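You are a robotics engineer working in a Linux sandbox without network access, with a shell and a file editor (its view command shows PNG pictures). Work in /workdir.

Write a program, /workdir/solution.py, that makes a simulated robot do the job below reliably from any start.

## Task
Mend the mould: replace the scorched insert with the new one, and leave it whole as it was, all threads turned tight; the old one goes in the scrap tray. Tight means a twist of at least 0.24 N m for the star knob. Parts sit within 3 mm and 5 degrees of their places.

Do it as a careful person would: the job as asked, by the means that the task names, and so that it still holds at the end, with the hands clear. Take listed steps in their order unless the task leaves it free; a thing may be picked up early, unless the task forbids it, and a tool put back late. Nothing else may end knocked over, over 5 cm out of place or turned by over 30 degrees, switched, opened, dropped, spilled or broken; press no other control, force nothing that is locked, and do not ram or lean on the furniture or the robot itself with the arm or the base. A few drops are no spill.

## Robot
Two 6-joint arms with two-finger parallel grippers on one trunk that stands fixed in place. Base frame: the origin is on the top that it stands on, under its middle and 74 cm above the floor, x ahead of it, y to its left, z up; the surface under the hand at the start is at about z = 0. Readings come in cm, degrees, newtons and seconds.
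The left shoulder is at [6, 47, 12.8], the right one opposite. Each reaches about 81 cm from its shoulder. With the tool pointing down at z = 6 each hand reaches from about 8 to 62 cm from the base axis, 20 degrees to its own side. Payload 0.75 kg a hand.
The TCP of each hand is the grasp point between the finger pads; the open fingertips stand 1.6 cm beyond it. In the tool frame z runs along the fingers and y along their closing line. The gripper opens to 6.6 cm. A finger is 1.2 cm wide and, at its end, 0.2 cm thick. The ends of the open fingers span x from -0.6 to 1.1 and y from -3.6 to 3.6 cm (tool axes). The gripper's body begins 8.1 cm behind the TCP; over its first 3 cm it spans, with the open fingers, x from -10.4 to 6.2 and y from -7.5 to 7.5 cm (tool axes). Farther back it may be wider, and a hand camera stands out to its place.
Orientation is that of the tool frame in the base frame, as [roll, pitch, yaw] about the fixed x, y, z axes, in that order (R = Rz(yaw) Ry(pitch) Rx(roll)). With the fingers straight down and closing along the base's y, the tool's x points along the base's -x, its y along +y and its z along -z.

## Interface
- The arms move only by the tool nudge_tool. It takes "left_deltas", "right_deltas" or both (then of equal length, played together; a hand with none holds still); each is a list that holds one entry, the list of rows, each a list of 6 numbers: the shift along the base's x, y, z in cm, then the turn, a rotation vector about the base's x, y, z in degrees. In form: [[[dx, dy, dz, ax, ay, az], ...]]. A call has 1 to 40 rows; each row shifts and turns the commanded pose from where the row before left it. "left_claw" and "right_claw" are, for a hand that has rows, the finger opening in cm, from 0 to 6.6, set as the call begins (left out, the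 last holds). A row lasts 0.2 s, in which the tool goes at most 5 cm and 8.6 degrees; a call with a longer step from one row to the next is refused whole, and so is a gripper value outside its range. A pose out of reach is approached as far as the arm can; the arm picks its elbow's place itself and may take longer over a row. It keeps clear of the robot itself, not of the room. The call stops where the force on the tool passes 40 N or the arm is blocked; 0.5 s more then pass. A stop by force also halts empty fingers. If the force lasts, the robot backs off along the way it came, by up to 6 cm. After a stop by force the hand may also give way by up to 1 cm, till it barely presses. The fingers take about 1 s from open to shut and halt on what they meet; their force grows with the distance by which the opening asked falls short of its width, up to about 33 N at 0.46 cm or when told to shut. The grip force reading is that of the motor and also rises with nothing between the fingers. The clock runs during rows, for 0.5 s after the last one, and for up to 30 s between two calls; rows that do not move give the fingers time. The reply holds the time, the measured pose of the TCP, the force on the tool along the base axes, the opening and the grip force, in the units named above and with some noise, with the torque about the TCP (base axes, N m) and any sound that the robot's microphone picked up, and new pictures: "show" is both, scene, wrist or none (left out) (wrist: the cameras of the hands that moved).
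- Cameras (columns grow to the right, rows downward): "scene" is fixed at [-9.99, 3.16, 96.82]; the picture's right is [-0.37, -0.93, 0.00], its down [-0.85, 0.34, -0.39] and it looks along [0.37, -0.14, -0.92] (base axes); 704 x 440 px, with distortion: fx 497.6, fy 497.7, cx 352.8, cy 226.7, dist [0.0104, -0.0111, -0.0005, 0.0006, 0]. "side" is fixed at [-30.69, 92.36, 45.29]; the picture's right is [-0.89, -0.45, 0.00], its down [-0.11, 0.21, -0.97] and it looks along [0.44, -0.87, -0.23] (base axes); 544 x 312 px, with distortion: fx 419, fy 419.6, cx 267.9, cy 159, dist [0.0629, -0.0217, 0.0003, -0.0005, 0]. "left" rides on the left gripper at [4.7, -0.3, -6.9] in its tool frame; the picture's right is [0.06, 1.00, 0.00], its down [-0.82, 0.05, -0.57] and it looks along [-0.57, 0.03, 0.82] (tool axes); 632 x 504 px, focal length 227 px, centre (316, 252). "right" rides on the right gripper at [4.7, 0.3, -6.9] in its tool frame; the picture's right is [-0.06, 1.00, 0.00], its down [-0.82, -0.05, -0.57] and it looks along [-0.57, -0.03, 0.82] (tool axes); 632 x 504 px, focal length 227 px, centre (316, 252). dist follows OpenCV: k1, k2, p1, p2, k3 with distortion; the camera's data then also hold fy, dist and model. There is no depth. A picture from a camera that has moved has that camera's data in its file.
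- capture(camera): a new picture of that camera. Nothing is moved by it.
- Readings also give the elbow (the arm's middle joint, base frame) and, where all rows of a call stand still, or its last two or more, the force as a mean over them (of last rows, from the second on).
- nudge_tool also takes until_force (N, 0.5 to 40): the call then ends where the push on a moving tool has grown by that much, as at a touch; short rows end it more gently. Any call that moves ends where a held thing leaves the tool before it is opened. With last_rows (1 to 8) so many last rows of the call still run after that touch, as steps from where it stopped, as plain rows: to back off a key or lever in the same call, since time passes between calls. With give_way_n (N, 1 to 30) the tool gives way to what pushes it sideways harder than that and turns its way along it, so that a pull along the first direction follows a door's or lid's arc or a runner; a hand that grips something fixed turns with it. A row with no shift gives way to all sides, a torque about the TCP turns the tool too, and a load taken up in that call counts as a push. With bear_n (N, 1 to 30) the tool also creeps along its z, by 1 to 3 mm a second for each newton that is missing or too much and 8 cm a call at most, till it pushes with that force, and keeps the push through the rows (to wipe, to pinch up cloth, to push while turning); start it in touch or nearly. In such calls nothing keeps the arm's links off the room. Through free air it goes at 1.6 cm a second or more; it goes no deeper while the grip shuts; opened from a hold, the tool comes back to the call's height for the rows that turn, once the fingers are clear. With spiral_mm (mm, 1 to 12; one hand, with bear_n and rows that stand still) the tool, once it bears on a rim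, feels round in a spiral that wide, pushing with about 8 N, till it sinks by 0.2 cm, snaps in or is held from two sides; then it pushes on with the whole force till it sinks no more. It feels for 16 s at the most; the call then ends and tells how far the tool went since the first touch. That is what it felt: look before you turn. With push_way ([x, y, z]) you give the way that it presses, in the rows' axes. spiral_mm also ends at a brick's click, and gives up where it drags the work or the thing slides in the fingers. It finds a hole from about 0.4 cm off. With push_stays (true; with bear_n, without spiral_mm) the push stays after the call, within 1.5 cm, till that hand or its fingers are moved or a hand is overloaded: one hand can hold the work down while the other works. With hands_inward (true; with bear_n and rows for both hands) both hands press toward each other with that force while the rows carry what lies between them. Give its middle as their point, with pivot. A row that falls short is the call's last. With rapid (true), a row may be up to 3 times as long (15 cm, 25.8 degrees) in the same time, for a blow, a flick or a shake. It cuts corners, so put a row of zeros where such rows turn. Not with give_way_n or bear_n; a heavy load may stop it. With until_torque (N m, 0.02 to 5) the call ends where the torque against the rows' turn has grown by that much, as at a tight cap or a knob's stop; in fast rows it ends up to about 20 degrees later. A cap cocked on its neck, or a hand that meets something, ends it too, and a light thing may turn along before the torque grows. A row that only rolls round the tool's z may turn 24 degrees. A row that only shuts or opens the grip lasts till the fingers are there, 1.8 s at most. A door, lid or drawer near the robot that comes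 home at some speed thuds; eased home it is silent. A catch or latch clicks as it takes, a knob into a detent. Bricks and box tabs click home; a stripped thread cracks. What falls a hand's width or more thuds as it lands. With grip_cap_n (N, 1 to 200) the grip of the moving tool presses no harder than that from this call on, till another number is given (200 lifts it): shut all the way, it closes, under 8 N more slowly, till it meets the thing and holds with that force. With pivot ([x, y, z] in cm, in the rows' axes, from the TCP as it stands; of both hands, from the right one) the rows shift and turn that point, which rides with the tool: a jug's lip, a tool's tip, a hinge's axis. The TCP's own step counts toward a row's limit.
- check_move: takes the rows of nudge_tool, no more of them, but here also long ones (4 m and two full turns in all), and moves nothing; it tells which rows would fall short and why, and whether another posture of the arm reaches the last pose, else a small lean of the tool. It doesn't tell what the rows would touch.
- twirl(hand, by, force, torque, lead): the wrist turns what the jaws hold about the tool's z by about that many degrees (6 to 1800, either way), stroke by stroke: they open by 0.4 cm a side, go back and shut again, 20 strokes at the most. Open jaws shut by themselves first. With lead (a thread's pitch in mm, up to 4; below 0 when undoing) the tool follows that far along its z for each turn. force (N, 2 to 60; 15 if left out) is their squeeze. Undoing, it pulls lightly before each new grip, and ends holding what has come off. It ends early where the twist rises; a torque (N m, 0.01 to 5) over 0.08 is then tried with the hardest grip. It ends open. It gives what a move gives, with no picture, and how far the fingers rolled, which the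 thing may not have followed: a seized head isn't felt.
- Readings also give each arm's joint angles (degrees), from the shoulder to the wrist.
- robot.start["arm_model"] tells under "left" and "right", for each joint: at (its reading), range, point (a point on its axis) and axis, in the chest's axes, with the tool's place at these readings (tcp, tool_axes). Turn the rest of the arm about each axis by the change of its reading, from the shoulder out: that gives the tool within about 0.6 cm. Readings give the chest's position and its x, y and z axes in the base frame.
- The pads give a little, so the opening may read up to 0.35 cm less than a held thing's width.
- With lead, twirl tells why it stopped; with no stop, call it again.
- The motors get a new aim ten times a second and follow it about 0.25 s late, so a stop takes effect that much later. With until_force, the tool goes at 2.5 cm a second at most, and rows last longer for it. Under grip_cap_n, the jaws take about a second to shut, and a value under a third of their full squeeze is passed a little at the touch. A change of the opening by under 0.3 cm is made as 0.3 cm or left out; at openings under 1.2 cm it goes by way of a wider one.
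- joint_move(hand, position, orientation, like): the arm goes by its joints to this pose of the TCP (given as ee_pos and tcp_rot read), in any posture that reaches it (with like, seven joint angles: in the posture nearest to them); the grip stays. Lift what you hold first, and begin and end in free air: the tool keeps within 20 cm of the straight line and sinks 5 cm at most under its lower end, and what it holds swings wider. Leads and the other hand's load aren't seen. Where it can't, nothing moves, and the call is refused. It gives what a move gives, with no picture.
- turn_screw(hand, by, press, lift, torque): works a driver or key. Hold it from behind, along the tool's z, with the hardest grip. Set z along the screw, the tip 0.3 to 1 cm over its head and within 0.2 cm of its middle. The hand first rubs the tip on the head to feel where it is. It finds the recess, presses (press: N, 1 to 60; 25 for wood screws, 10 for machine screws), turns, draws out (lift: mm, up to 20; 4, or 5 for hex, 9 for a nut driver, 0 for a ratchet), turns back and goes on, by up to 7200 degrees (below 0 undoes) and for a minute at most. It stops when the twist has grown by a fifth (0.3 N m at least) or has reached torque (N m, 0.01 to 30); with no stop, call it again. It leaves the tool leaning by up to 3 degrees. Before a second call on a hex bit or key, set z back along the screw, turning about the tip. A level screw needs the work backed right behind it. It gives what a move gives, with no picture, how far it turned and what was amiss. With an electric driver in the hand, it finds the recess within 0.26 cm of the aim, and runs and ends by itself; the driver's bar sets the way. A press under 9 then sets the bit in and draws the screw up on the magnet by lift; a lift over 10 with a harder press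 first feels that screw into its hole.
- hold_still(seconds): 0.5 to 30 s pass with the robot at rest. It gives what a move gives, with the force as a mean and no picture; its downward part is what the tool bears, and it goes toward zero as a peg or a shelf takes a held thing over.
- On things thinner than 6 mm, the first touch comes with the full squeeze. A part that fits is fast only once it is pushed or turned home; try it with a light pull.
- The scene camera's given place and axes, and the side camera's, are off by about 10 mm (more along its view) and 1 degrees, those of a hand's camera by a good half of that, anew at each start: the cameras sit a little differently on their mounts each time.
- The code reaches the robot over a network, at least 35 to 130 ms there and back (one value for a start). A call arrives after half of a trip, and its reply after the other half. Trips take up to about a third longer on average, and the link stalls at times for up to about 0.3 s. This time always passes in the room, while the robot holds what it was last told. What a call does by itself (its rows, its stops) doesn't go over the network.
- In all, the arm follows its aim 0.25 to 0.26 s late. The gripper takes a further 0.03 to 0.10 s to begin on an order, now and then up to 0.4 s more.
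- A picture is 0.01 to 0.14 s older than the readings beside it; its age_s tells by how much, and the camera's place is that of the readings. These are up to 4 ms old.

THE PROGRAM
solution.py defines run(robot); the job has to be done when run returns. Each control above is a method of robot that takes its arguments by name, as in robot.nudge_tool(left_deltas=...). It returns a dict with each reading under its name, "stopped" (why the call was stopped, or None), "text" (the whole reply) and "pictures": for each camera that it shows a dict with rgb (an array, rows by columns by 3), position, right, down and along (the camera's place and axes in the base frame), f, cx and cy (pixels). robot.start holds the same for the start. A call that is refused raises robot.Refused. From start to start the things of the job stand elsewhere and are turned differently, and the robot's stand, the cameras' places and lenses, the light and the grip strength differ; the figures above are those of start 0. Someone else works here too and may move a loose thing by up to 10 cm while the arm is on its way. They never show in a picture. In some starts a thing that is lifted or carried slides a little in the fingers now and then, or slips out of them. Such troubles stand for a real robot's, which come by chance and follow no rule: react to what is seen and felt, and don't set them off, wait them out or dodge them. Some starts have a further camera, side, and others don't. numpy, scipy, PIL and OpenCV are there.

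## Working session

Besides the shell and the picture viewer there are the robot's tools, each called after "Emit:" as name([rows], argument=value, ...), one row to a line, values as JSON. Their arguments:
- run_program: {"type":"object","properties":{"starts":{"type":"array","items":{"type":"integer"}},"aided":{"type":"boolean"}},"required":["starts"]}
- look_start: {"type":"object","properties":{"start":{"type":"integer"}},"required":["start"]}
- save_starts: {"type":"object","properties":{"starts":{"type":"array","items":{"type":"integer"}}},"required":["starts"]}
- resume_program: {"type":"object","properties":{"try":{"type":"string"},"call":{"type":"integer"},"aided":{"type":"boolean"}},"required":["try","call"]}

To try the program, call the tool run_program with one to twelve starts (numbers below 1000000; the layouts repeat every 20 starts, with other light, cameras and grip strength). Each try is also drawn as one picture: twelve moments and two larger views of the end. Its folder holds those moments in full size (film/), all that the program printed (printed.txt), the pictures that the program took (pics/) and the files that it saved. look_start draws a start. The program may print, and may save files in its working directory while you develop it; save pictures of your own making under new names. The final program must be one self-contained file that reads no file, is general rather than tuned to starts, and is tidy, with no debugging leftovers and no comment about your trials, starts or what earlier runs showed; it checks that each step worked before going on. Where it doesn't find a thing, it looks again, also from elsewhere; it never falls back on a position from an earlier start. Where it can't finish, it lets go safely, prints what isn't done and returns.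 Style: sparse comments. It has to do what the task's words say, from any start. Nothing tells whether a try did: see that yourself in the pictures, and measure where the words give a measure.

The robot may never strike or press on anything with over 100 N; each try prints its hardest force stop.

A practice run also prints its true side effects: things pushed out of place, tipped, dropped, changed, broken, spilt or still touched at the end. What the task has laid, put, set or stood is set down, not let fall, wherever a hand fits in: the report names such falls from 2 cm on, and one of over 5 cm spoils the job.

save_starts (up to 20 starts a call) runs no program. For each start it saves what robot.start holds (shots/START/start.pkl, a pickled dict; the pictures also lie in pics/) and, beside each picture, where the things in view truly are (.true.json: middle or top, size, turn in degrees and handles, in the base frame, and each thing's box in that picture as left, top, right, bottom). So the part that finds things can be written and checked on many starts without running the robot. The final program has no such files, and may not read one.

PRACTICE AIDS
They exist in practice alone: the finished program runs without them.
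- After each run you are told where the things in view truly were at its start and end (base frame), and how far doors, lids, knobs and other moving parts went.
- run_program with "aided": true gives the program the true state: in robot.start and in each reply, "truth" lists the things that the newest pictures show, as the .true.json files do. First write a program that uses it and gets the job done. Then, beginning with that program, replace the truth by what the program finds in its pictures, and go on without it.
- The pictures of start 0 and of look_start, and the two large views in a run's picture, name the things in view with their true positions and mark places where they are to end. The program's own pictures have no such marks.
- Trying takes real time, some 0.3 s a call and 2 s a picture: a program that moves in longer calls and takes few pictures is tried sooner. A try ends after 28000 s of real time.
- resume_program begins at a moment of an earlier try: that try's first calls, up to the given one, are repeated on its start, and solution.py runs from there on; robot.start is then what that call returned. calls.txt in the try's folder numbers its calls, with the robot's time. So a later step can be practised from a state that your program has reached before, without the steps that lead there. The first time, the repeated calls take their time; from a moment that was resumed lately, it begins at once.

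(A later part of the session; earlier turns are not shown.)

```bash
cd /workdir; python3 -c "
import json,pickle,glob
import numpy as np
for i in range(20):
    T={}
    for f in sorted(glob.glob(f'shots/{i}/pics/*.true.json')):
        for o in json.load(open(f))['things']:
            if 'centre' in o:
                T[(o['name'],tuple(o['centre']))]=o
    s=pickle.load(open(f'shots/{i}/start.pkl','rb'))
    g=lambda n:[ (o['centre'][:2],o['yaw']) for (a,b),o in T.items() if a==n and not (n=='insert' and o['centre'][2]>2)]
    print(i,'M',g('mould bolster'),'I',g('insert'),'S',g('scorched insert'),'T',g('scrap tray'),'L',g('leaflet'), set(a for a,b in T)-{'mould bolster','insert','scorched insert','scrap tray','leaflet','mould top plate','star knob','stock jar','stock box'})
    print('     L',s['left_ee_pos'],'R',s['right_ee_pos'],s['pictures']['scene']['position'],list(s['pictures']), s['arm_model']['left']['point'][1], s['chest position'],s['pictures']['left']['f'])
"
python3 -c "
from PIL import Image
W=Image.new('RGB',(704*3,440*3))
for i in range(9):
    W.paste(Image.open(f'/workdir/shots/{i+1}/pics/000_scene.png'),(704*(i%3),440*(i//3)))
W.save('/workdir/m1.png')
"
```

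```text
0 M [([21.0, -1.0], -90.0)] I [([14.7, -15.0], 101.0)] S [] T [([25.6, -27.3], -100.0)] L [([46.4, -2.2], -102.0)] set()
     L [35.23, 4.07, 22.37] R [39.63, -42.31, 29.09] [-9.99  3.16 96.82] ['scene', 'right', 'left', 'side'] [6.0, 47.0, 0.0] [0.01, 0.02, 12.79] 227.1
1 M [] I [([19.8, -20.0], 106.0)] S [] T [([25.5, -34.6], 9.0)] L [] set()
     L [39.56, 47.08, 20.49] R [32.77, -38.43, 32.18] [ 18.58  13.12 110.63] ['scene', 'right', 'left', 'side'] [6.0, 47.0, 0.0] [-0.01, 0.01, 12.8] 227.1
2 M [([26.0, 4.0], -90.0)] I [([8.1, 5.8], -127.0)] S [] T [([26.9, -15.0], -71.0)] L [([49.1, 9.4], -96.0)] set()
     L [32.95, 13.11, 22.45] R [33.67, -11.01, 22.45] [ -3.29   7.06 100.4 ] ['scene', 'right', 'left', 'side'] [6.0, 47.0, 0.0] [-0.04, -0.0, 12.78] 227.1
3 M [([16.0, 4.0], -90.0)] I [([21.0, 20.0], -179.0)] S [] T [([10.6, -19.9], -84.0)] L [([37.7, 14.4], -94.0)] set()
     L [28.89, 20.53, 27.56] R [34.37, -8.69, 22.41] [ -3.   -10.99  96.54] ['scene', 'right', 'left', 'side'] [6.0, 47.0, 0.0] [0.01, 0.0, 12.81] 227.1
4 M [([16.0, 4.0], -90.0)] I [([9.0, -25.2], 131.0)] S [] T [([22.5, -15.6], -147.0)] L [([47.6, 2.4], -89.0)] set()
     L [34.55, 7.88, 22.42] R [35.16, -28.64, 27.3] [-3.860e+00  7.000e-02  9.829e+01] ['scene', 'right', 'left', 'side'] [6.0, 47.0, 0.0] [0.02, -0.0, 12.81] 227.1
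5 M [([31.0, -6.0], -90.0)] I [([18.2, -10.9], -13.0)] S [([31.0, -7.4], -90.0)] T [([26.3, -24.5], -61.0)] L [([61.2, -2.3], -84.0)] set()
     L [35.1, 4.83, 22.32] R [34.49, -27.76, 26.24] [-38.23  40.    35.28] ['scene', 'right', 'left', 'side'] [6.0, 47.0, 0.0] [0.02, -0.01, 12.78] 227.1
6 M [([26.0, 4.0], -90.0)] I [([14.7, 5.6], 55.0)] S [] T [([28.5, -15.7], -56.0)] L [([50.8, -2.3], -89.0)] set()
     L [36.41, 20.68, 22.5] R [27.66, -8.68, 27.47] [-2.59  2.45 94.13] ['scene', 'right', 'left', 'side'] [6.0, 47.0, 0.0] [-0.0, 0.0, 12.82] 227.1
7 M [([26.0, -1.0], -90.0)] I [([15.7, -5.0], -132.0)] S [] T [([17.2, -26.5], -173.0)] L [([47.1, -13.2], -90.0)] set()
     L [35.26, 3.92, 22.28] R [28.61, -20.89, 29.36] [-10.86   4.51  88.32] ['scene', 'right', 'left', 'side'] [6.0, 47.0, 0.0] [-0.03, 0.01, 12.8] 227.1
8 M [([31.0, -1.0], -90.0)] I [([20.3, -20.6], 114.0)] S [] T [([36.0, -27.7], 85.0)] L [([58.7, 0.4], -93.0)] set()
     L [28.88, 2.34, 22.28] R [38.72, -31.44, 22.59] [ -9.34 -15.52  94.87] ['scene', 'right', 'left', 'side'] [6.0, 47.0, 0.0] [-0.0, -0.0, 12.78] 227.1
9 M [([21.0, -1.0], -90.0)] I [([11.1, -10.3], 147.0)] S [] T [([7.0, -21.2], 16.0)] L [([48.0, -12.9], -87.0)] set()
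     L [28.97, 1.39, 22.33] R [30.56, -28.57, 33.55] [-2.46  3.8  96.67] ['scene', 'right', 'left', 'side'] [6.0, 47.0, 0.0] [0.01, -0.01, 12.79] 227.1
10 M [([26.0, 4.0], -90.0)] I [([12.7, -4.1], 80.0)] S [([26.0, 2.6], -90.0)] T [([26.4, -24.4], -166.0)] L [([55.2, -5.1], -86.0)] set()
     L [33.6, 11.36, 25.4] R [32.08, -15.04, 22.53] [-64.13  68.4   40.5 ] ['scene', 'right', 'left', 'side'] [6.0, 47.0, 0.0] [0.0, -0.02, 12.8] 227.1
11 M [([26.0, 4.0], -90.0)] I [([13.6, 5.6], -156.0)] S [] T [([26.6, -27.4], 78.0)] L [([52.5, -7.3], -103.0)] set()
     L [32.64, 13.74, 22.51] R [33.26, -12.28, 22.47] [-11.58  -5.55  93.81] ['scene', 'right', 'left', 'side'] [6.0, 47.0, 0.0] [-0.0, 0.01, 12.81] 227.1
12 M [([26.0, 4.0], -90.0)] I [([16.2, -2.3], -114.0)] S [] T [([25.2, -17.7], -77.0)] L [([49.4, 9.2], -82.0)] set()
     L [31.81, 15.65, 22.5] R [32.32, -14.55, 24.79] [ 2.91 -4.21 95.49] ['scene', 'right', 'left', 'side'] [6.0, 47.0, 0.0] [0.01, 0.02, 12.8] 227.1
13 M [([31.0, -1.0], -90.0)] I [([39.0, -9.6], -77.0)] S [([31.0, -2.4], -90.0)] T [([28.5, -21.6], -86.0)] L [([59.9, 7.2], -84.0)] set()
     L [34.66, 7.36, 22.36] R [36.48, -20.48, 22.49] [-60.53  65.13  39.03] ['scene', 'right', 'left', 'side'] [6.0, 47.0, 0.0] [0.0, 0.01, 12.8] 227.1
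14 M [([26.0, -6.0], -90.0)] I [([11.2, -15.5], 102.0)] S [([26.0, -7.4], -90.0)] T [([18.8, -27.4], -108.0)] L [([53.7, 4.5], -79.0)] set()
     L [28.99, 1.26, 22.3] R [35.47, -44.35, 27.12] [-41.68  45.87  36.84] ['scene', 'right', 'left', 'side'] [6.0, 47.0, 0.0] [-0.02, -0.01, 12.8] 227.1
15 M [([26.0, 4.0], -90.0)] I [([15.7, 12.8], -31.0)] S [([26.0, 2.6], -90.0)] T [([35.4, -19.6], -59.0)] L [([47.0, 14.9], -104.0)] set()
     L [31.99, 15.21, 22.49] R [32.38, -14.45, 26.94] [-48.38 -49.01  40.79] ['scene', 'right', 'left', 'side'] [6.0, 47.0, 0.0] [-0.0, -0.01, 12.79] 227.1
16 M [([26.0, 4.0], -90.0)] I [([35.6, 4.5], -1.0)] S [] T [([12.8, -1.3], -86.0)] L [([53.1, 9.9], -97.0)] set()
     L [34.43, 23.79, 26.08] R [33.75, -10.67, 22.4] [-10.62  12.7   94.11] ['scene', 'right', 'left', 'side'] [6.0, 47.0, 0.0] [0.01, 0.0, 12.79] 227.1
17 M [([21.0, -6.0], -90.0)] I [([29.1, -14.6], -177.0)] S [] T [([19.0, -29.0], -20.0)] L [([45.5, -15.3], -82.0)] set()
     L [39.66, 47.09, 28.55] R [30.61, -34.01, 29.08] [ 17.07  24.68 108.  ] ['scene', 'right', 'left', 'side'] [6.0, 47.0, 0.0] [-0.0, 0.01, 12.82] 227.1
18 M [([31.0, 4.0], -90.0)] I [([21.6, 13.7], -134.0)] S [] T [([32.3, -21.5], 21.0)] L [([48.5, 10.6], -92.0)] set()
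     L [33.25, 12.19, 22.45] R [34.09, -9.42, 22.38] [-1.786e+01  1.200e-01  1.298e+02] ['scene', 'right', 'left', 'side'] [6.0, 47.0, 0.0] [0.0, -0.01, 12.79] 227.1
19 M [([26.0, -6.0], -90.0)] I [([21.7, -19.9], 130.0)] S [] T [([31.4, -31.4], -63.0)] L [] set()
     L [39.64, 47.03, 24.22] R [32.63, -39.99, 24.71] [ 16.84  -0.47 109.54] ['scene', 'right', 'left', 'side'] [6.0, 47.0, 0.0] [0.02, 0.01, 12.81] 227.1
```

View /workdir/m1.png

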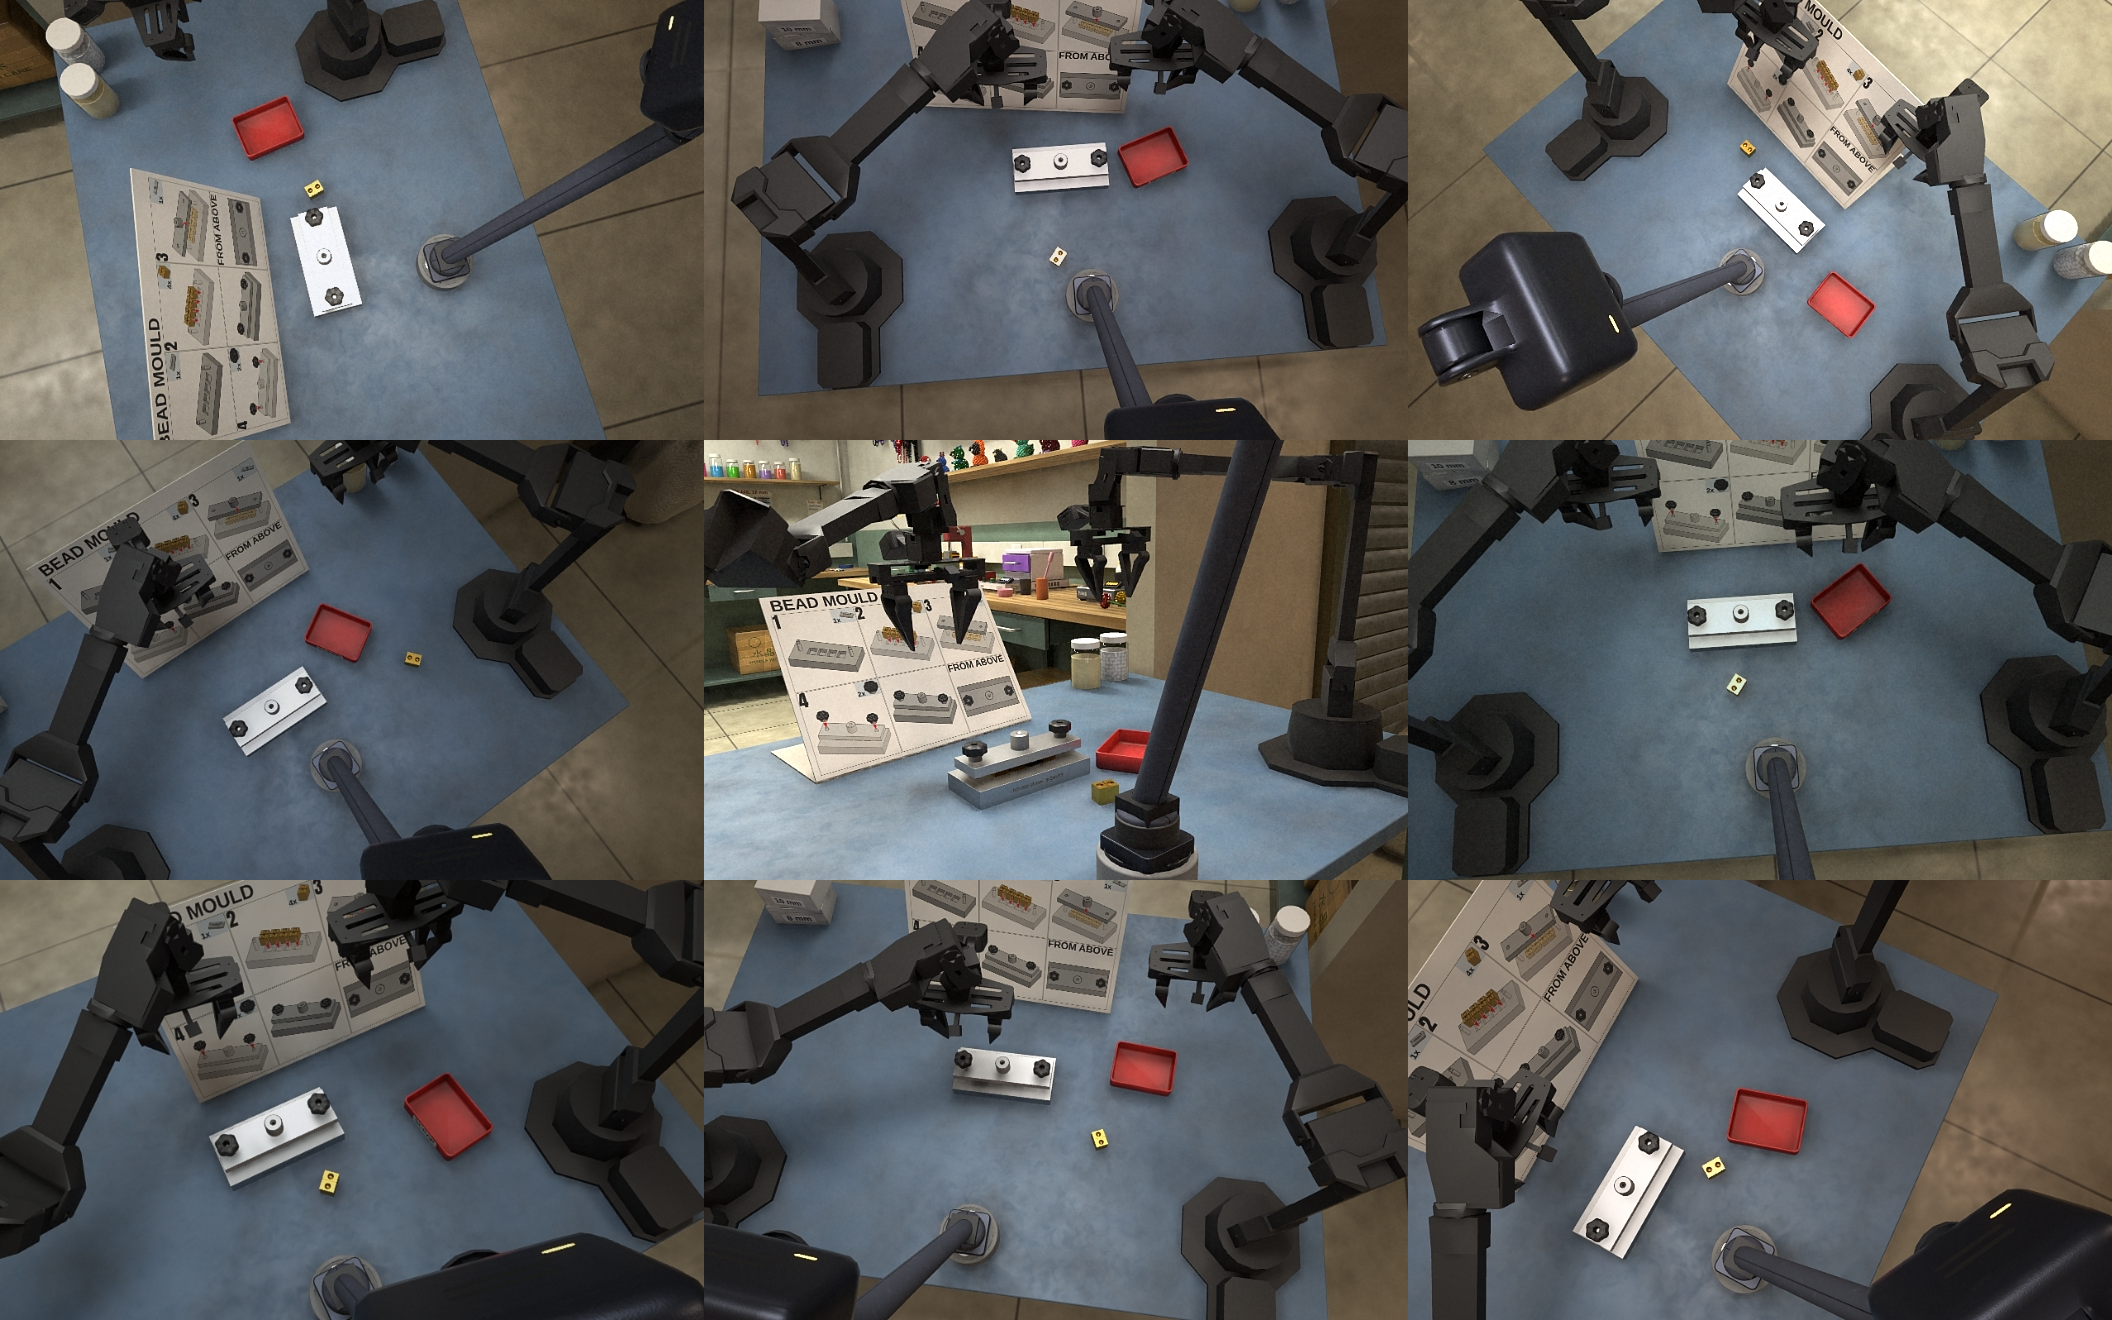

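```bash
cd /workdir; python3 -c "
from PIL import Image
W=Image.new('RGB',(704*3,440*4))
for i in range(10):
    W.paste(Image.open(f'/workdir/shots/{i+10}/pics/000_scene.png'),(704*(i%3),440*(i//3)))
W.paste(Image.open(f'/workdir/shots/5/pics/000_side.png'),(704*1,440*3))
W.paste(Image.open(f'/workdir/shots/10/pics/000_side.png'),(704*2,440*3))
W.save('/workdir/m1.png')
im=Image.open('/workdir/shots/5/pics/000_scene.png').crop((40,130,460,390)).resize((1680,1040),Image.BICUBIC).save('/workdir/m2.png')
"
```

```text
(no output)
```

View /workdir/m1.png

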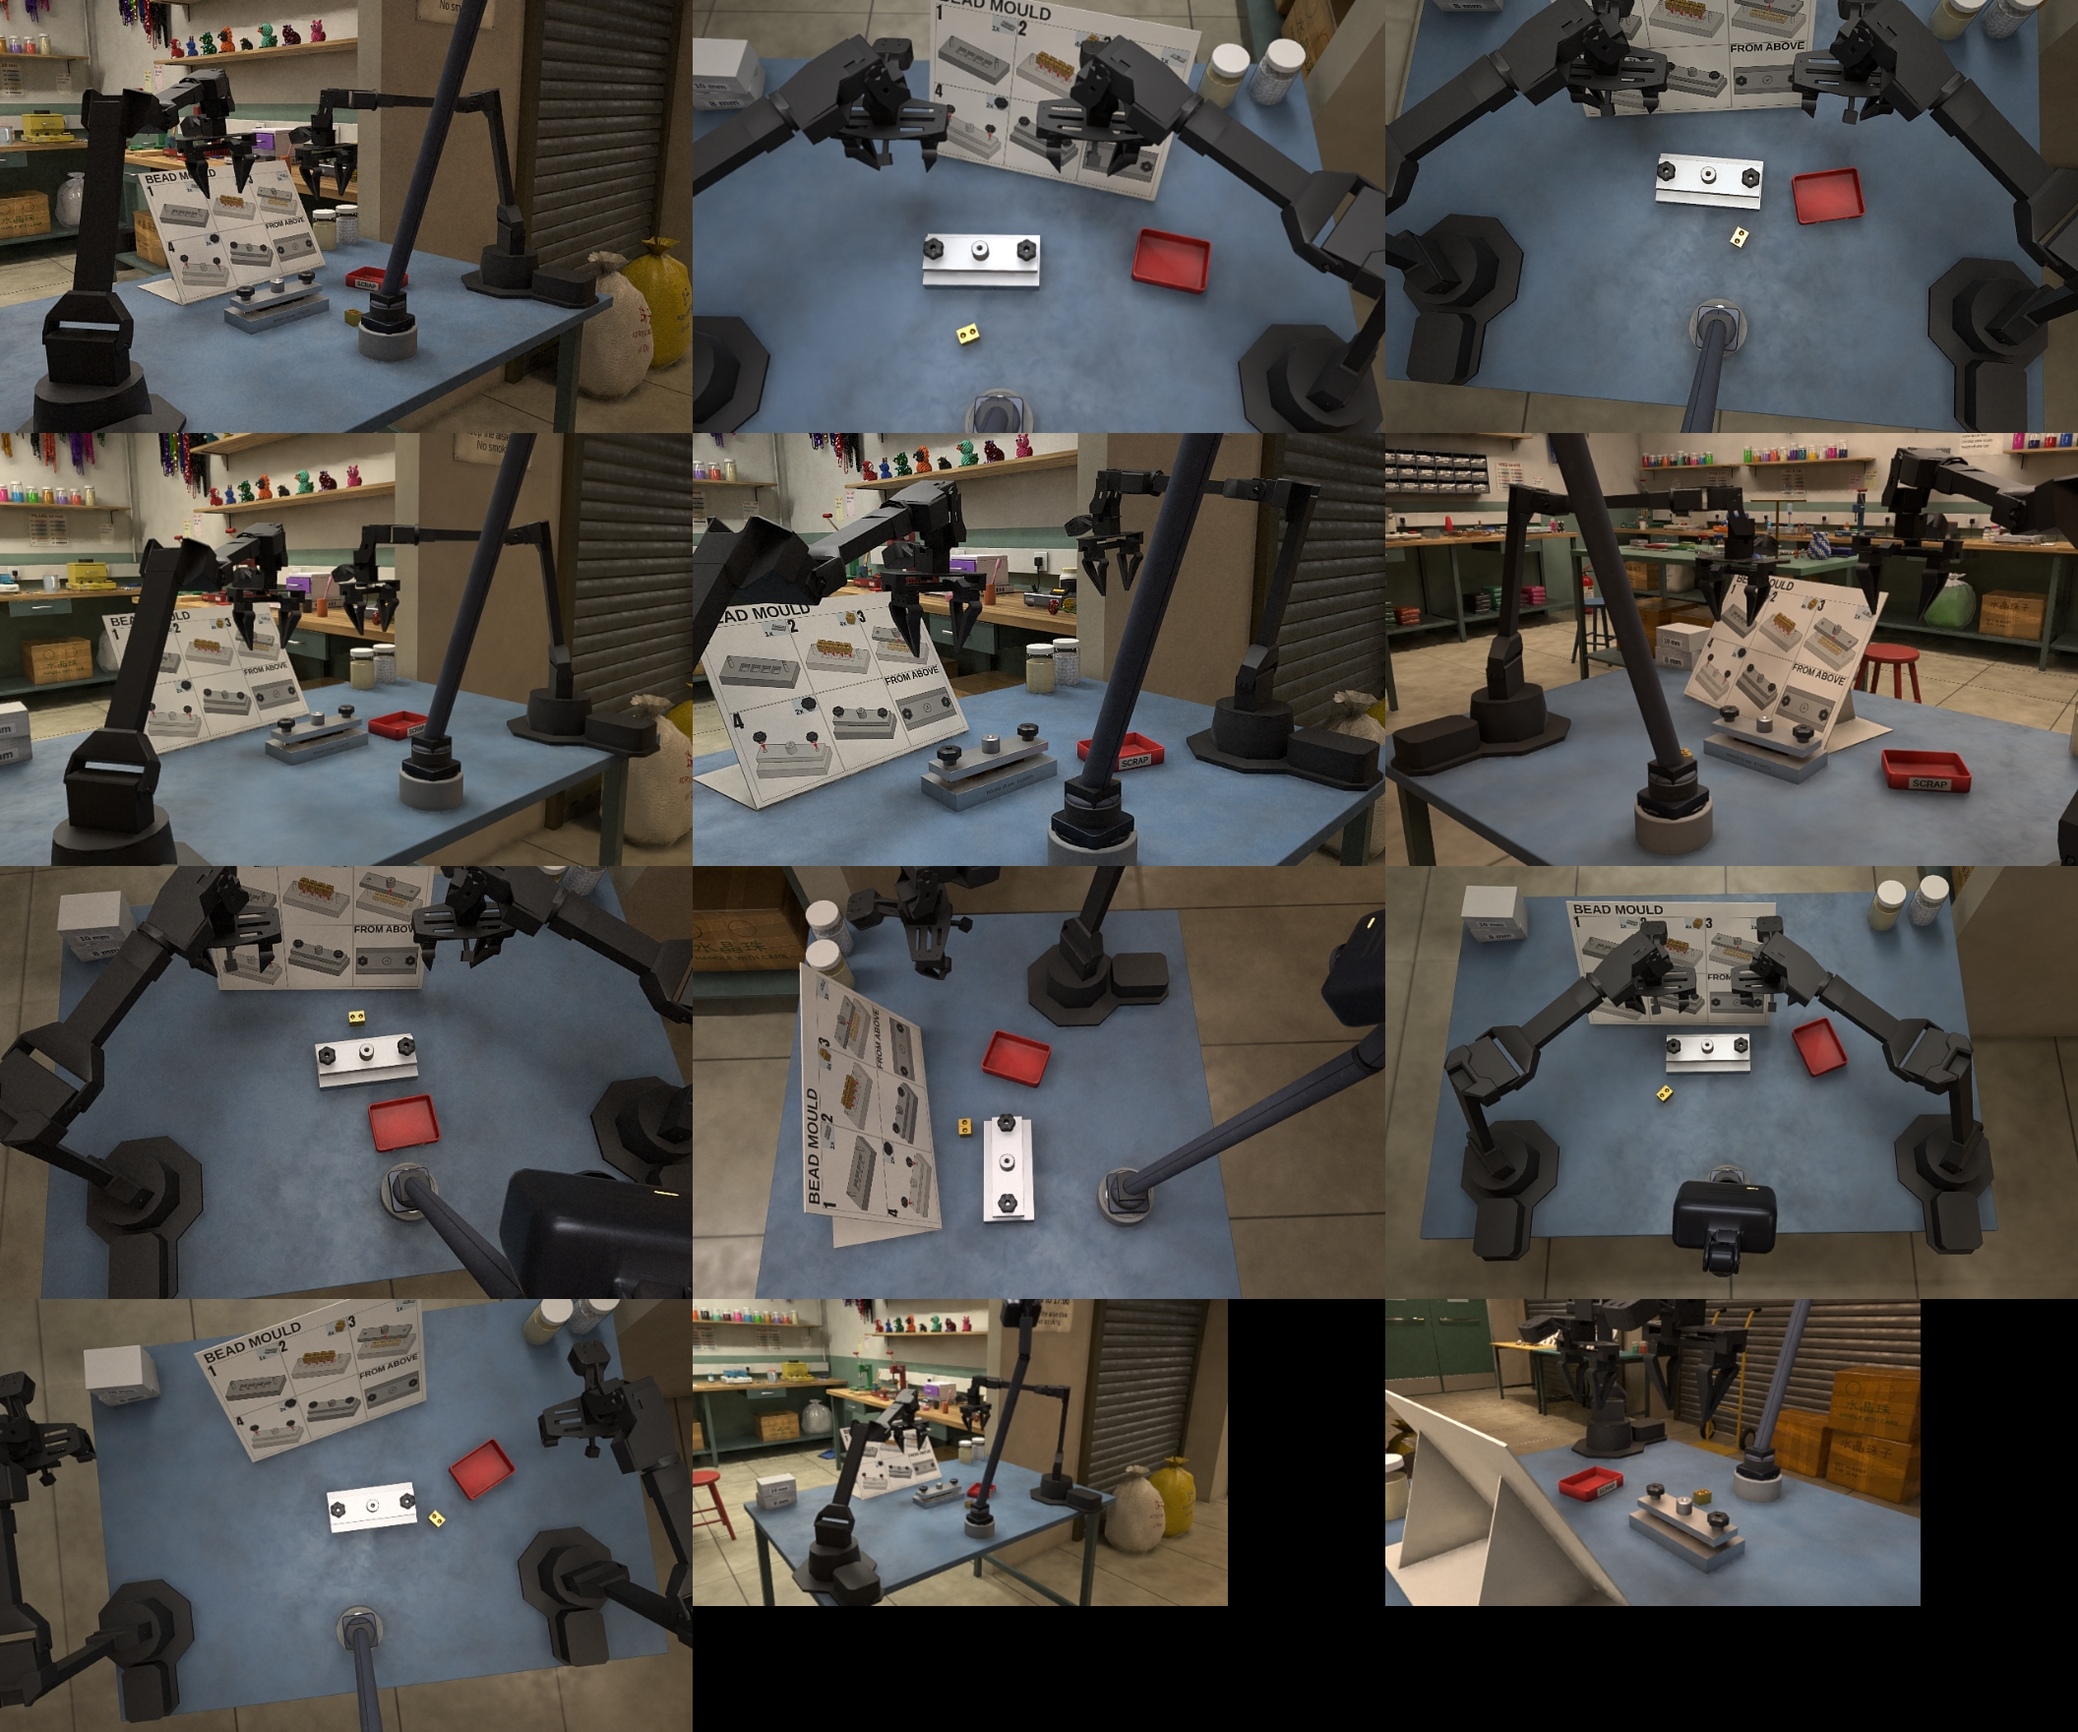

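View /workdir/m2.png

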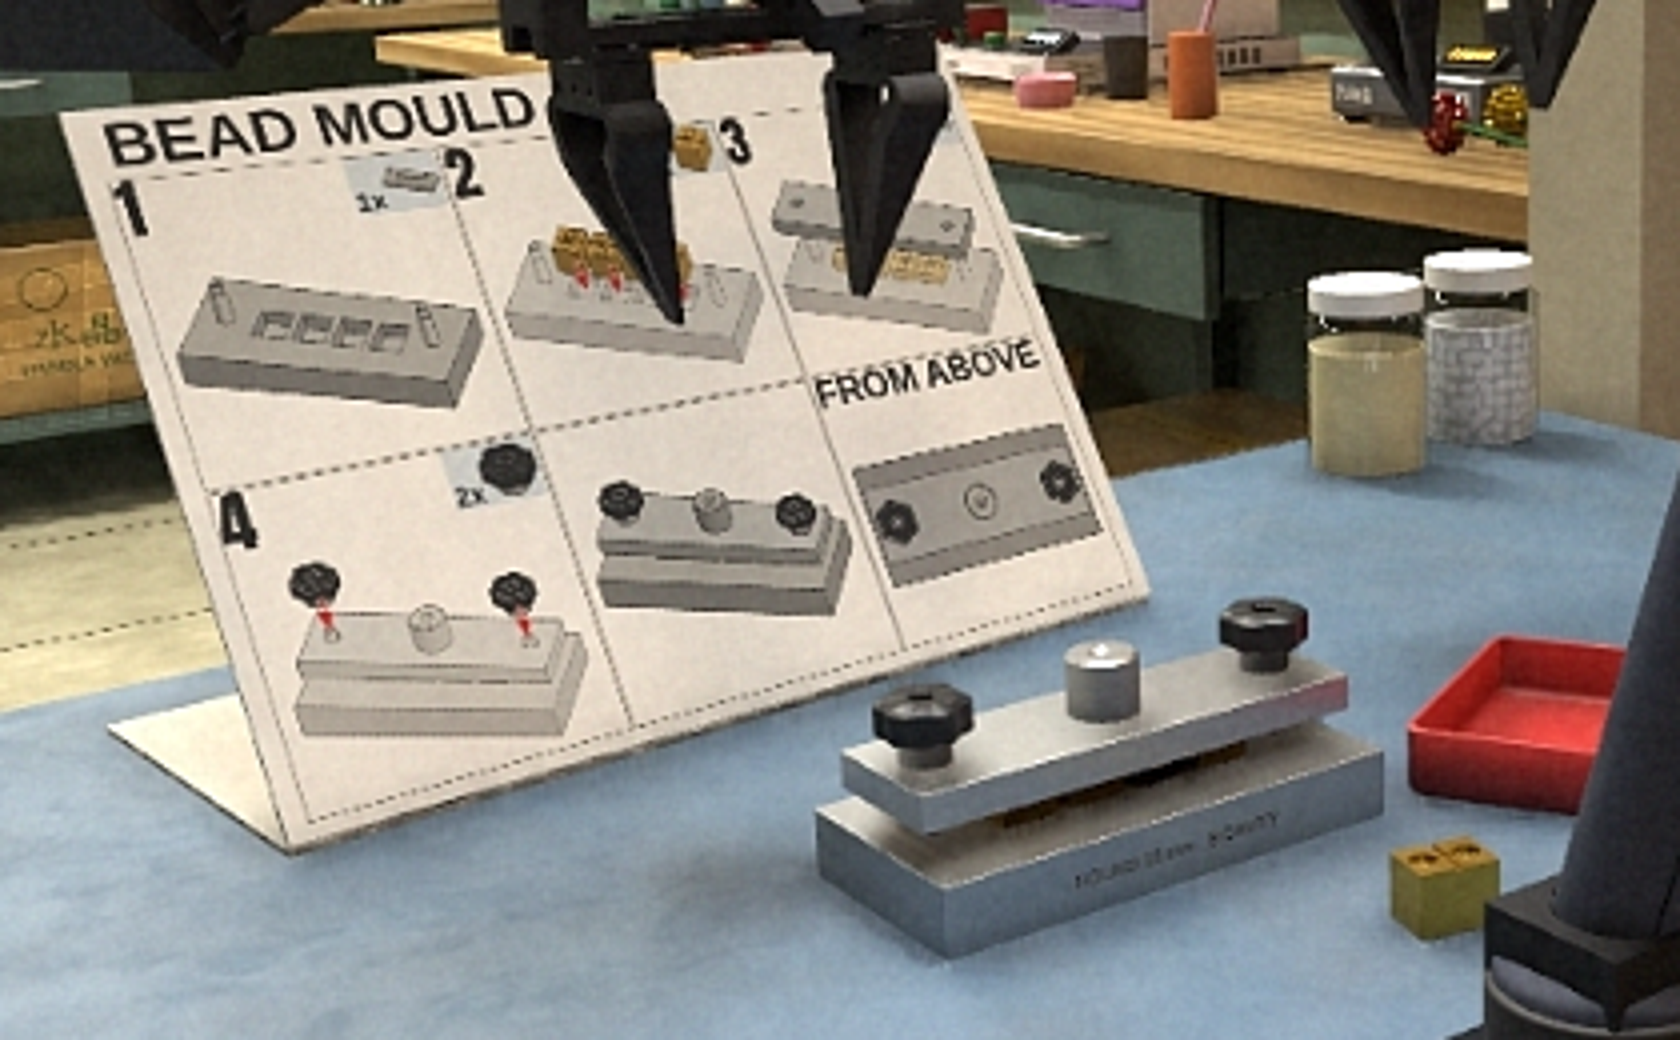

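```bash
mkdir -p /workdir/dev; cd /workdir; cat > solution.py <<'EOF'
import numpy as np, pickle, os
from scipy.spatial.transform import Rotation as Rot

LOG=[]
def pose(r,h):
    return np.array(r[h+'_ee_pos']), Rot.from_euler('xyz',r[h+'_tcp_rot'],degrees=True)
def down(yaw):
    return Rot.from_euler('z',yaw,degrees=True)*Rot.from_euler('xyz',[180,0,180],degrees=True)
def run(robot):
    print(os.getcwd(), [a for a in dir(robot) if not a.startswith('__')])
    r=robot.start
    print(r['truth'] if 'truth' in r else None)
    cmd={h:pose(r,h) for h in ('left','right')}
    def go(h,p,R,show='none',claw=None,step=2.5):
        p0,R0=cmd[h]; d=np.array(p)-p0; w=(R*R0.inv()).as_rotvec(degrees=True)
        n=max(1,int(np.ceil(max(np.linalg.norm(d)/step,np.linalg.norm(w)/7))))
        rows=[list(map(float,np.r_[d,w]/n))]*n+[[0]*6]*2
        kw={h+'_deltas':[rows],'show':show}
        if claw is not None: kw[h+'_claw']=claw
        r=robot.nudge_tool(**kw)
        cmd[h]=(np.array(p,float),R)
        q,Q=pose(r,h)
        print(h,np.round(p,2),'err',np.round(q-p,2),np.round((Q*R.inv()).as_rotvec(degrees=True),1),r[h+'_contact_force'],r[h+'_moment'],r[h+'_gripper_width'],r['stopped'],r['time'])
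        LOG.append(r)
        return r
    r=go('left',[26,25,22],down(0),'both')
    print(r['text'])
    print(r.keys())
    go('right',[21,-20,22],down(0),'wrist')
    go('right',[16,-8.4,20],down(0),'wrist')
    go('right',[21,-8.4,15],down(0),'wrist')
    go('right',[21,-8.4,11],down(0),'wrist')
    go('right',[21,-8.4,11],down(0),'wrist',claw=4.0)
    go('right',[21,-8.4,11],down(0),'wrist',claw=2.0)
    go('right',[21,-8.4,11],down(0),'wrist',claw=0.0)
    go('right',[21,-8.4,11],down(0),'wrist',claw=0.0)
    go('right',[21,-8.4,11],down(45),'wrist',claw=6.6)
    go('right',[21,-8.4,11],down(90),'wrist')
    go('right',[21,-1,11],down(90),'wrist')
    for i in range(6): go('right',[21+0.1*(i+1),-1,11],down(90))
    for i in range(8): go('right',[21.6-0.1*(i+1),-1,11],down(90))
    for i in range(6): go('right',[20.8,-1-0.1*(i+1),11],down(90))
    for i in range(6): go('right',[20.8,-1.6,11+0.2*(i+1)],down(90))
    go('right',[14.7,-15,12],down(90),'wrist')
    go('right',[14.7,-15,7],down(90),'wrist')
    print(robot.check_move(right_deltas=[[[0,0,10,0,0,0],[15,30,0,0,0,0]]]))
    print(robot.capture(camera='scene').keys())
    pickle.dump(LOG,open('log.pkl','wb'))
EOF
```

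```text
(no output)
```

Emit:
run_program(starts=[0], aided=true)

```text
start 0: the program ran to its end; ended at 61 s after 42 calls; force stops 0; side effects: none; picture: runs/002_start0/film.png
truly, at the start (base frame, cm): insert middle [14.7, -15.0, 1.2], turned 101.0 degrees; mould top plate middle [21.0, -1.0, 5.6], turned -90.0 degrees; star knob middle [21.0, 6.4, 6.3], turned -90.0 degrees; star knob middle [21.0, -8.4, 6.3], turned -90.0 degrees; scrap tray top [25.6, -27.3, 0.4], turned -100.0 degrees; leaflet middle [46.4, -2.2, 13.3], turned -102.0 degrees; mould bolster middle [21.0, -1.0, 3.1], turned -90.0 degrees; stock jar middle [56.8, -44.0, 5.5], turned 130.0 degrees; stock jar middle [58.0, -54.0, 5.5], turned 90.0 degrees; scrap tray middle [25.6, -27.3, 1.4], turned -100.0 degrees
truly, at the end (base frame, cm): insert middle [14.7, -15.0, 1.2], turned 101.0 degrees; mould top plate middle [21.0, -1.0, 5.6], turned -90.0 degrees; star knob middle [21.0, 6.4, 6.3], turned -90.0 degrees; star knob middle [21.0, -8.4, 6.3], turned -90.0 degrees; mould bolster middle [21.0, -1.0, 3.1], turned -90.0 degrees; scrap tray middle [25.6, -27.3, 1.4], turned -100.0 degrees; leaflet middle [46.4, -2.2, 13.3], turned -102.0 degrees; stock box middle [56.5, 49.6, 7.5], turned -92.0 degrees; stock box middle [56.5, 50.0, 2.5], turned -85.0 degrees
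None 50.6
right [20.8 -1.6 11.4] err [-0.15 -0.18 -1.45] [-1.5  1.   0.1] [2.9, 9.0, -0.4] [-0.18, -0.03, 0.0] 6.56 None 51.8
right [20.8 -1.6 11.6] err [-0.16 -0.22 -1.62] [-1.6  1.   0.1] [0.3, 1.8, -3.2] [0.16, -0.11, 0.0] 6.56 None 53.0
right [20.8 -1.6 11.8] err [-0.15 -0.25 -1.75] [-1.7  1.  -0. ] [0.2, 0.6, -2.7] [0.15, -0.1, 0.02] 6.56 None 54.3
right [20.8 -1.6 12. ] err [-0.19 -0.32 -1.83] [-1.9  1.1 -0. ] [-0.9, -0.6, -4.3] [0.17, -0.15, 0.0] 6.56 None 55.5
right [20.8 -1.6 12.2] err [-0.17 -0.23 -1.73] [-1.8  1.1 -0. ] [0.5, -1.2, -3.3] [0.18, -0.1, 0.01] 6.56 None 56.7
right [ 14.7 -15.   12. ] err [ 0.03 -0.06 -0.44] [-0.9  0.7  0.2] [1.8, 6.9, 0.6] [-0.2, 0.0, 0.05] 6.56 None 59.0
right [ 14.7 -15.    7. ] err [ 0.   -0.17  0.47] [0.7 0.2 0.1] [0.2, 0.5, 2.6] [-0.17, -0.03, 0.05] 6.56 None 60.4
{'stopped': None, 'text': 'right hand would fall short: row 2 (row 2: the arm is stretched; short by 10.7 cm and 0.0 degrees; no clear posture reaches the last pose from here)', 'right hand would fall short': 'row 2 (row 2: the arm is stretched; short by 10.7 cm and 0.0 degrees; no clear posture reaches the last pose from here)', 'truth': [{'name': 'insert', 'centre': [14.7, -15.0, 1.2], 'size': [2.2, 3.0, 2.4], 'yaw': 101.0, 'tilt': 0, 'foot_top_z': [0.0, 2.4]}, {'name': 'mould top plate', 'centre': [21.0, -1.0, 5.6], 'size': [18.4, 5.6, 3.6], 'yaw': -90.0, 'tilt': 0, 'foot_top_z': [3.8, 7.5]}, {'name': 'star knob', 'centre': [21.0, 6.4, 6.3], 'size': [3.3, 3.3, 2.3], 'yaw': -90.0, 'tilt': 0, 'foot_top_z': [5.2, 7.5]}, {'name': 'star knob', 'centre': [21.0, -8.4, 6.3], 'size': [3.3, 3.3, 2.3], 'yaw': -90.0, 'tilt': 0, 'foot_top_z': [5.2, 7.5]}, {'name': 'scrap tray', 'top': [25.6, -27.3, 0.4], 'size': [10.6, 7.6], 'yaw': -100.0}, {'name': 'mould bolster', 'centre':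 [21.0, -1.0, 3.1], 'size': [19.0, 9.0, 6.1], 'yaw': -90.0, 'tilt': 0, 'foot_top_z': [0.0, 6.1]}, {'name': 'scrap tray', 'centre': [25.6, -27.3, 1.4], 'size': [12.0, 9.0, 2.8], 'yaw': -100.0, 'tilt': 0, 'foot_top_z': [0.0, 2.8]}, {'name': 'leaflet', 'centre': [46.4, -2.2, 13.3], 'size': [42.0, 19.3, 26.5], 'yaw': -102.0, 'tilt': 0, 'foot_top_z': [0.0, 26.5]}, {'name': 'stock box', 'centre': [56.5, 49.6, 7.5], 'size': [12.0, 8.5, 5.0], 'yaw': -92.0, 'tilt': 0, 'foot_top_z': [5.0, 10.0]}, {'name': 'stock box', 'centre': [56.5, 50.0, 2.5], 'size': [12.0, 8.5, 5.0], 'yaw': -85.0, 'tilt': 0, 'foot_top_z': [0.0, 5.0]}], 'pictures': {}}
dict_keys(['stopped', 'text', 'taken', 'truth', 'pictures'])
```

```bash
cd /workdir; ls runs/002_start0 runs/002_start0/pics | head -40; cut -c1-260 runs/002_start0/printed.txt | grep -v "^\[{" | head -80; head -5 runs/002_start0/calls.txt
```

```text
runs/002_start0:
calls.txt
film
film.png
log.pkl
pics
printed.txt
solution.py

runs/002_start0/pics:
000_left.json
000_left.png
000_right.json
000_right.png
000_scene.json
000_scene.png
000_side.json
000_side.png
001_left.json
001_left.png
001_scene.json
001_scene.png
002_right.json
002_right.png
003_right.json
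003_right.png
005_right.json
005_right.png
006_right.json
006_right.png
007_right.json
007_right.png
008_right.json
008_right.png
010_right.json
010_right.png
011_right.json
011_right.png
012_right.json
012_right.png
/workdir/runs/002_start0 ['Refused', '_answer', '_n', 'start']
left [26 25 22] err [-0.06 -0.02  0.38] [ 0.1  0.3 -0.3] [4.5, -6.1, 2.3] [0.13, 0.06, 0.03] 6.6 None 3.0
time: 3.0
left_ee_pos: [25.94, 24.98, 22.38]
left_tcp_rot: [179.9, -0.3, 179.7]
left_contact_force: [4.5, -6.1, 2.3]
left_mean force: [4.52, -5.74, 2.75]
left_moment: [0.13, 0.06, 0.03]
left_gripper_width: 6.6
left_grip_force: 0.1
left_joint angles: [47.7, -11.6, 0.0, 103.5, 0.2, 88.3, 47.4]
left_elbow: [5.91, 47.1, 43.39]
right_ee_pos: [39.63, -42.28, 29.09]
right_tcp_rot: [-179.8, -0.6, -179.9]
right_contact_force: [0.3, -0.9, -0.6]
right_mean force: [0.09, -0.42, -0.42]
right_moment: [0.03, 0.05, -0.02]
right_gripper_width: 6.6
right_grip_force: 0.0
right_joint angles: [8.0, -2.2, 0.0, 80.5, -0.1, 102.4, 7.8]
right_elbow: [10.79, -46.29, 43.0]
left joints allow a turn about the tool's z of: [220.0, -120.0]
chest position: [0.01, 0.02, 12.79]
chest axes: [[1.0, 0.0, 0.0], [0.0, 1.0, 0.0], [0.0, 0.0, 1.0]]
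dict_keys(['stopped', 'text', 'time', 'left_ee_pos', 'left_tcp_rot', 'left_contact_force', 'left_mean force', 'left_moment', 'left_gripper_width', 'left_grip_force', 'left_joint angles', 'left_elbow', 'right_ee_pos', 'right_tcp_rot', 'right_contact_force', 'ri
right [ 21 -20  22] err [-0.14 -0.13  0.39] [ 0.  -0.7  0.2] [0.2, 0.1, 2.8] [-0.11, 0.12, 0.04] 6.6 None 6.5
right [16.  -8.4 20. ] err [ 0.03 -0.25 -0.08] [-0.5 -0.6 -0. ] [-1.5, -6.9, -3.2] [0.16, -0.03, 0.03] 6.6 None 8.7
right [21.  -8.4 15. ] err [-0.28 -0.02  0.4 ] [-0.2 -0.7 -0.1] [-1.1, 1.4, 3.0] [-0.16, 0.06, -0.02] 6.6 None 10.3
right [21.  -8.4 11. ] err [-0.1   0.05  0.39] [-0.1 -0.7 -0.1] [0.7, 1.3, 3.6] [-0.15, 0.08, -0.06] 6.6 None 11.8
right [21.  -8.4 11. ] err [-0.12 -0.02  0.18] [-0.2 -0.6 -0.1] [-0.1, 0.3, 2.4] [-0.06, 0.08, 0.0] 4.0 None 13.4
right [21.  -8.4 11. ] err [-0.12 -0.04  0.15] [-0.3 -0.6 -0.1] [-1.0, -0.2, 1.5] [-0.03, 0.01, 0.02] 2.0 None 14.8
right [21.  -8.4 11. ] err [-0.12 -0.05  0.15] [-0.3 -0.6 -0.1] [-1.2, -3.7, 0.4] [0.14, -0.08, -0.02] 0.0 None 16.3
right [21.  -8.4 11. ] err [-0.11 -0.05  0.14] [-0.3 -0.6 -0.1] [-0.8, -3.8, 0.4] [0.16, -0.05, -0.03] 0.0 None 17.5
right [21.  -8.4 11. ] err [-0.15 -0.04 -0.1 ] [ 0.1 -0.2 -0. ] [1.4, 1.7, 0.5] [-0.04, -0.01, -0.01] 6.56 None 20.8
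right [21.  -8.4 11. ] err [-0.08 -0.2  -0.1 ] [-0.1  0.4 -0.1] [-1.7, -4.3, -0.6] [0.15, -0.06, -0.02] 6.56 None 23.2
right [21 -1 11] err [ 0.05 -0.28 -0.2 ] [-0.2  0.4  0.1] [-3.1, -9.4, -2.0] [0.19, -0.03, 0.03] 6.56 None 24.9
right [21.1 -1.  11. ] err [-0.05 -0.25 -0.22] [-0.2  0.4  0.1] [-4.0, -8.5, -1.5] [0.2, -0.01, 0.01] 6.56 None 26.1
right [21.2 -1.  11. ] err [-0.15 -0.26 -0.16] [-0.3  0.4  0.1] [-2.4, -7.1, -1.1] [0.09, 0.05, 0.01] 6.56 None 27.4
right [21.3 -1.  11. ] err [-0.23 -0.25 -0.16] [-0.3  0.4  0.1] [-3.1, -5.8, -0.7] [0.08, -0.03, 0.01] 6.56 None 28.6
right [21.4 -1.  11. ] err [-0.21 -0.25 -0.13] [-0.3  0.4 -0. ] [-2.7, -6.5, -1.8] [0.09, 0.01, -0.01] 6.56 None 29.8
right [21.5 -1.  11. ] err [-0.3  -0.23 -0.12] [-0.3  0.4 -0. ] [-2.4, -7.5, -1.2] [0.13, -0.06, -0.02] 6.56 None 31.0
right [21.6 -1.  11. ] err [-0.3  -0.24 -0.13] [-0.2  0.4 -0. ] [-2.9, -6.7, -1.4] [0.12, -0.04, 0.01] 6.56 None 32.2
right [21.5 -1.  11. ] err [-0.19 -0.23 -0.12] [-0.2  0.4 -0. ] [-3.2, -8.9, -1.2] [0.18, -0.03, -0.02] 6.56 None 33.5
right [21.4 -1.  11. ] err [-0.1  -0.22 -0.12] [-0.2  0.4 -0. ] [-0.8, -3.0, -1.3] [0.05, 0.0, -0.01] 6.56 None 34.7
right [21.3 -1.  11. ] err [-0.1  -0.18 -0.1 ] [-0.2  0.4  0.1] [-1.1, -4.4, -0.4] [0.11, -0.02, 0.03] 6.56 None 35.9
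right [21.2 -1.  11. ] err [-0.06 -0.17 -0.15] [-0.3  0.4  0.1] [1.1, 1.1, 1.3] [-0.02, 0.04, 0.02] 6.56 None 37.1
right [21.1 -1.  11. ] err [ 0.03 -0.18 -0.17] [-0.3  0.4  0.1] [0.2, 0.8, 0.8] [0.01, 0.02, 0.01] 6.56 None 38.3
right [21. -1. 11.] err [ 0.06 -0.18 -0.14] [-0.3  0.4  0.1] [-1.2, -2.6, 0.0] [0.03, -0.02, -0.01] 6.56 None 39.6
right [20.9 -1.  11. ] err [ 0.04 -0.13 -0.17] [-0.3  0.4  0.1] [1.0, 3.0, 2.4] [-0.12, 0.03, 0.03] 6.56 None 40.9
right [20.8 -1.  11. ] err [ 0.05 -0.12 -0.22] [-0.4  0.4  0.1] [1.3, 2.9, 3.0] [-0.12, 0.06, 0.0] 6.56 None 42.1
right [20.8 -1.1 11. ] err [ 0.01 -0.14 -0.4 ] [-0.6  0.5  0.1] [2.8, 4.9, 2.1] [-0.19, 0.05, 0.0] 6.56 None 43.3
right [20.8 -1.2 11. ] err [-0.02 -0.15 -0.59] [-0.8  0.6  0.1] [2.2, 6.4, 2.2] [-0.17, 0.05, 0.01] 6.56 None 44.5
right [20.8 -1.3 11. ] err [-0.03 -0.07 -0.6 ] [-0.9  0.6  0.1] [2.0, 4.7, 1.5] [-0.18, 0.07, 0.0] 6.56 None 45.7
right [20.8 -1.4 11. ] err [-0.09 -0.1  -0.8 ] [-1.1  0.7  0.1] [2.0, 6.7, 1.0] [-0.16, 0.09, 0.01] 6.56 None 46.9
right [20.8 -1.5 11. ] err [-0.11 -0.04 -0.84] [-1.2  0.7  0.1] [2.5, 6.7, 1.0] [-0.18, 0.07, -0.01] 6.56 None 48.2
right [20.8 -1.6 11. ] err [-0.11 -0.11 -1.05] [-1.5  0.8  0.1] [3.4, 9.0, 0.8] [-0.16, 0.08, 0.0] 6.56 None 49.4
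right [20.8 -1.6 11.2] err [-0.11 -0.12 -1.24] [-1.5  0.8  0.1] [0.9, 3.2, -1.3] [0.15, 0.01, 0.01] 6.56 None 50.6
right [20.8 -1.6 11.4] err [-0.15 -0.18 -1.45] [-1.5  1.   0.1] [2.9, 9.0, -0.4] [-0.18, -0.03, 0.0] 6.56 None 51.8
right [20.8 -1.6 11.6] err [-0.16 -0.22 -1.62] [-1.6  1.   0.1] [0.3, 1.8, -3.2] [0.16, -0.11, 0.0] 6.56 None 53.0
right [20.8 -1.6 11.8] err [-0.15 -0.25 -1.75] [-1.7  1.  -0. ] [0.2, 0.6, -2.7] [0.15, -0.1, 0.02] 6.56 None 54.3
right [20.8 -1.6 12. ] err [-0.19 -0.32 -1.83] [-1.9  1.1 -0. ] [-0.9, -0.6, -4.3] [0.17, -0.15, 0.0] 6.56 None 55.5
right [20.8 -1.6 12.2] err [-0.17 -0.23 -1.73] [-1.8  1.1 -0. ] [0.5, -1.2, -3.3] [0.18, -0.1, 0.01] 6.56 None 56.7
right [ 14.7 -15.   12. ] err [ 0.03 -0.06 -0.44] [-0.9  0.7  0.2] [1.8, 6.9, 0.6] [-0.2, 0.0, 0.05] 6.56 None 59.0
right [ 14.7 -15.    7. ] err [ 0.   -0.17  0.47] [0.7 0.2 0.1] [0.2, 0.5, 2.6] [-0.17, -0.03, 0.05] 6.56 None 60.4
{'stopped': None, 'text': 'right hand would fall short: row 2 (row 2: the arm is stretched; short by 10.7 cm and 0.0 degrees; no clear posture reaches the last pose from here)', 'right hand would fall short': 'row 2 (row 2: the arm is stretched; short by 10.7 
dict_keys(['stopped', 'text', 'taken', 'truth', 'pictures'])
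1 3.0 s nudge_tool
2 6.5 s nudge_tool
3 8.7 s nudge_tool
4 10.3 s nudge_tool
5 11.8 s nudge_tool
```

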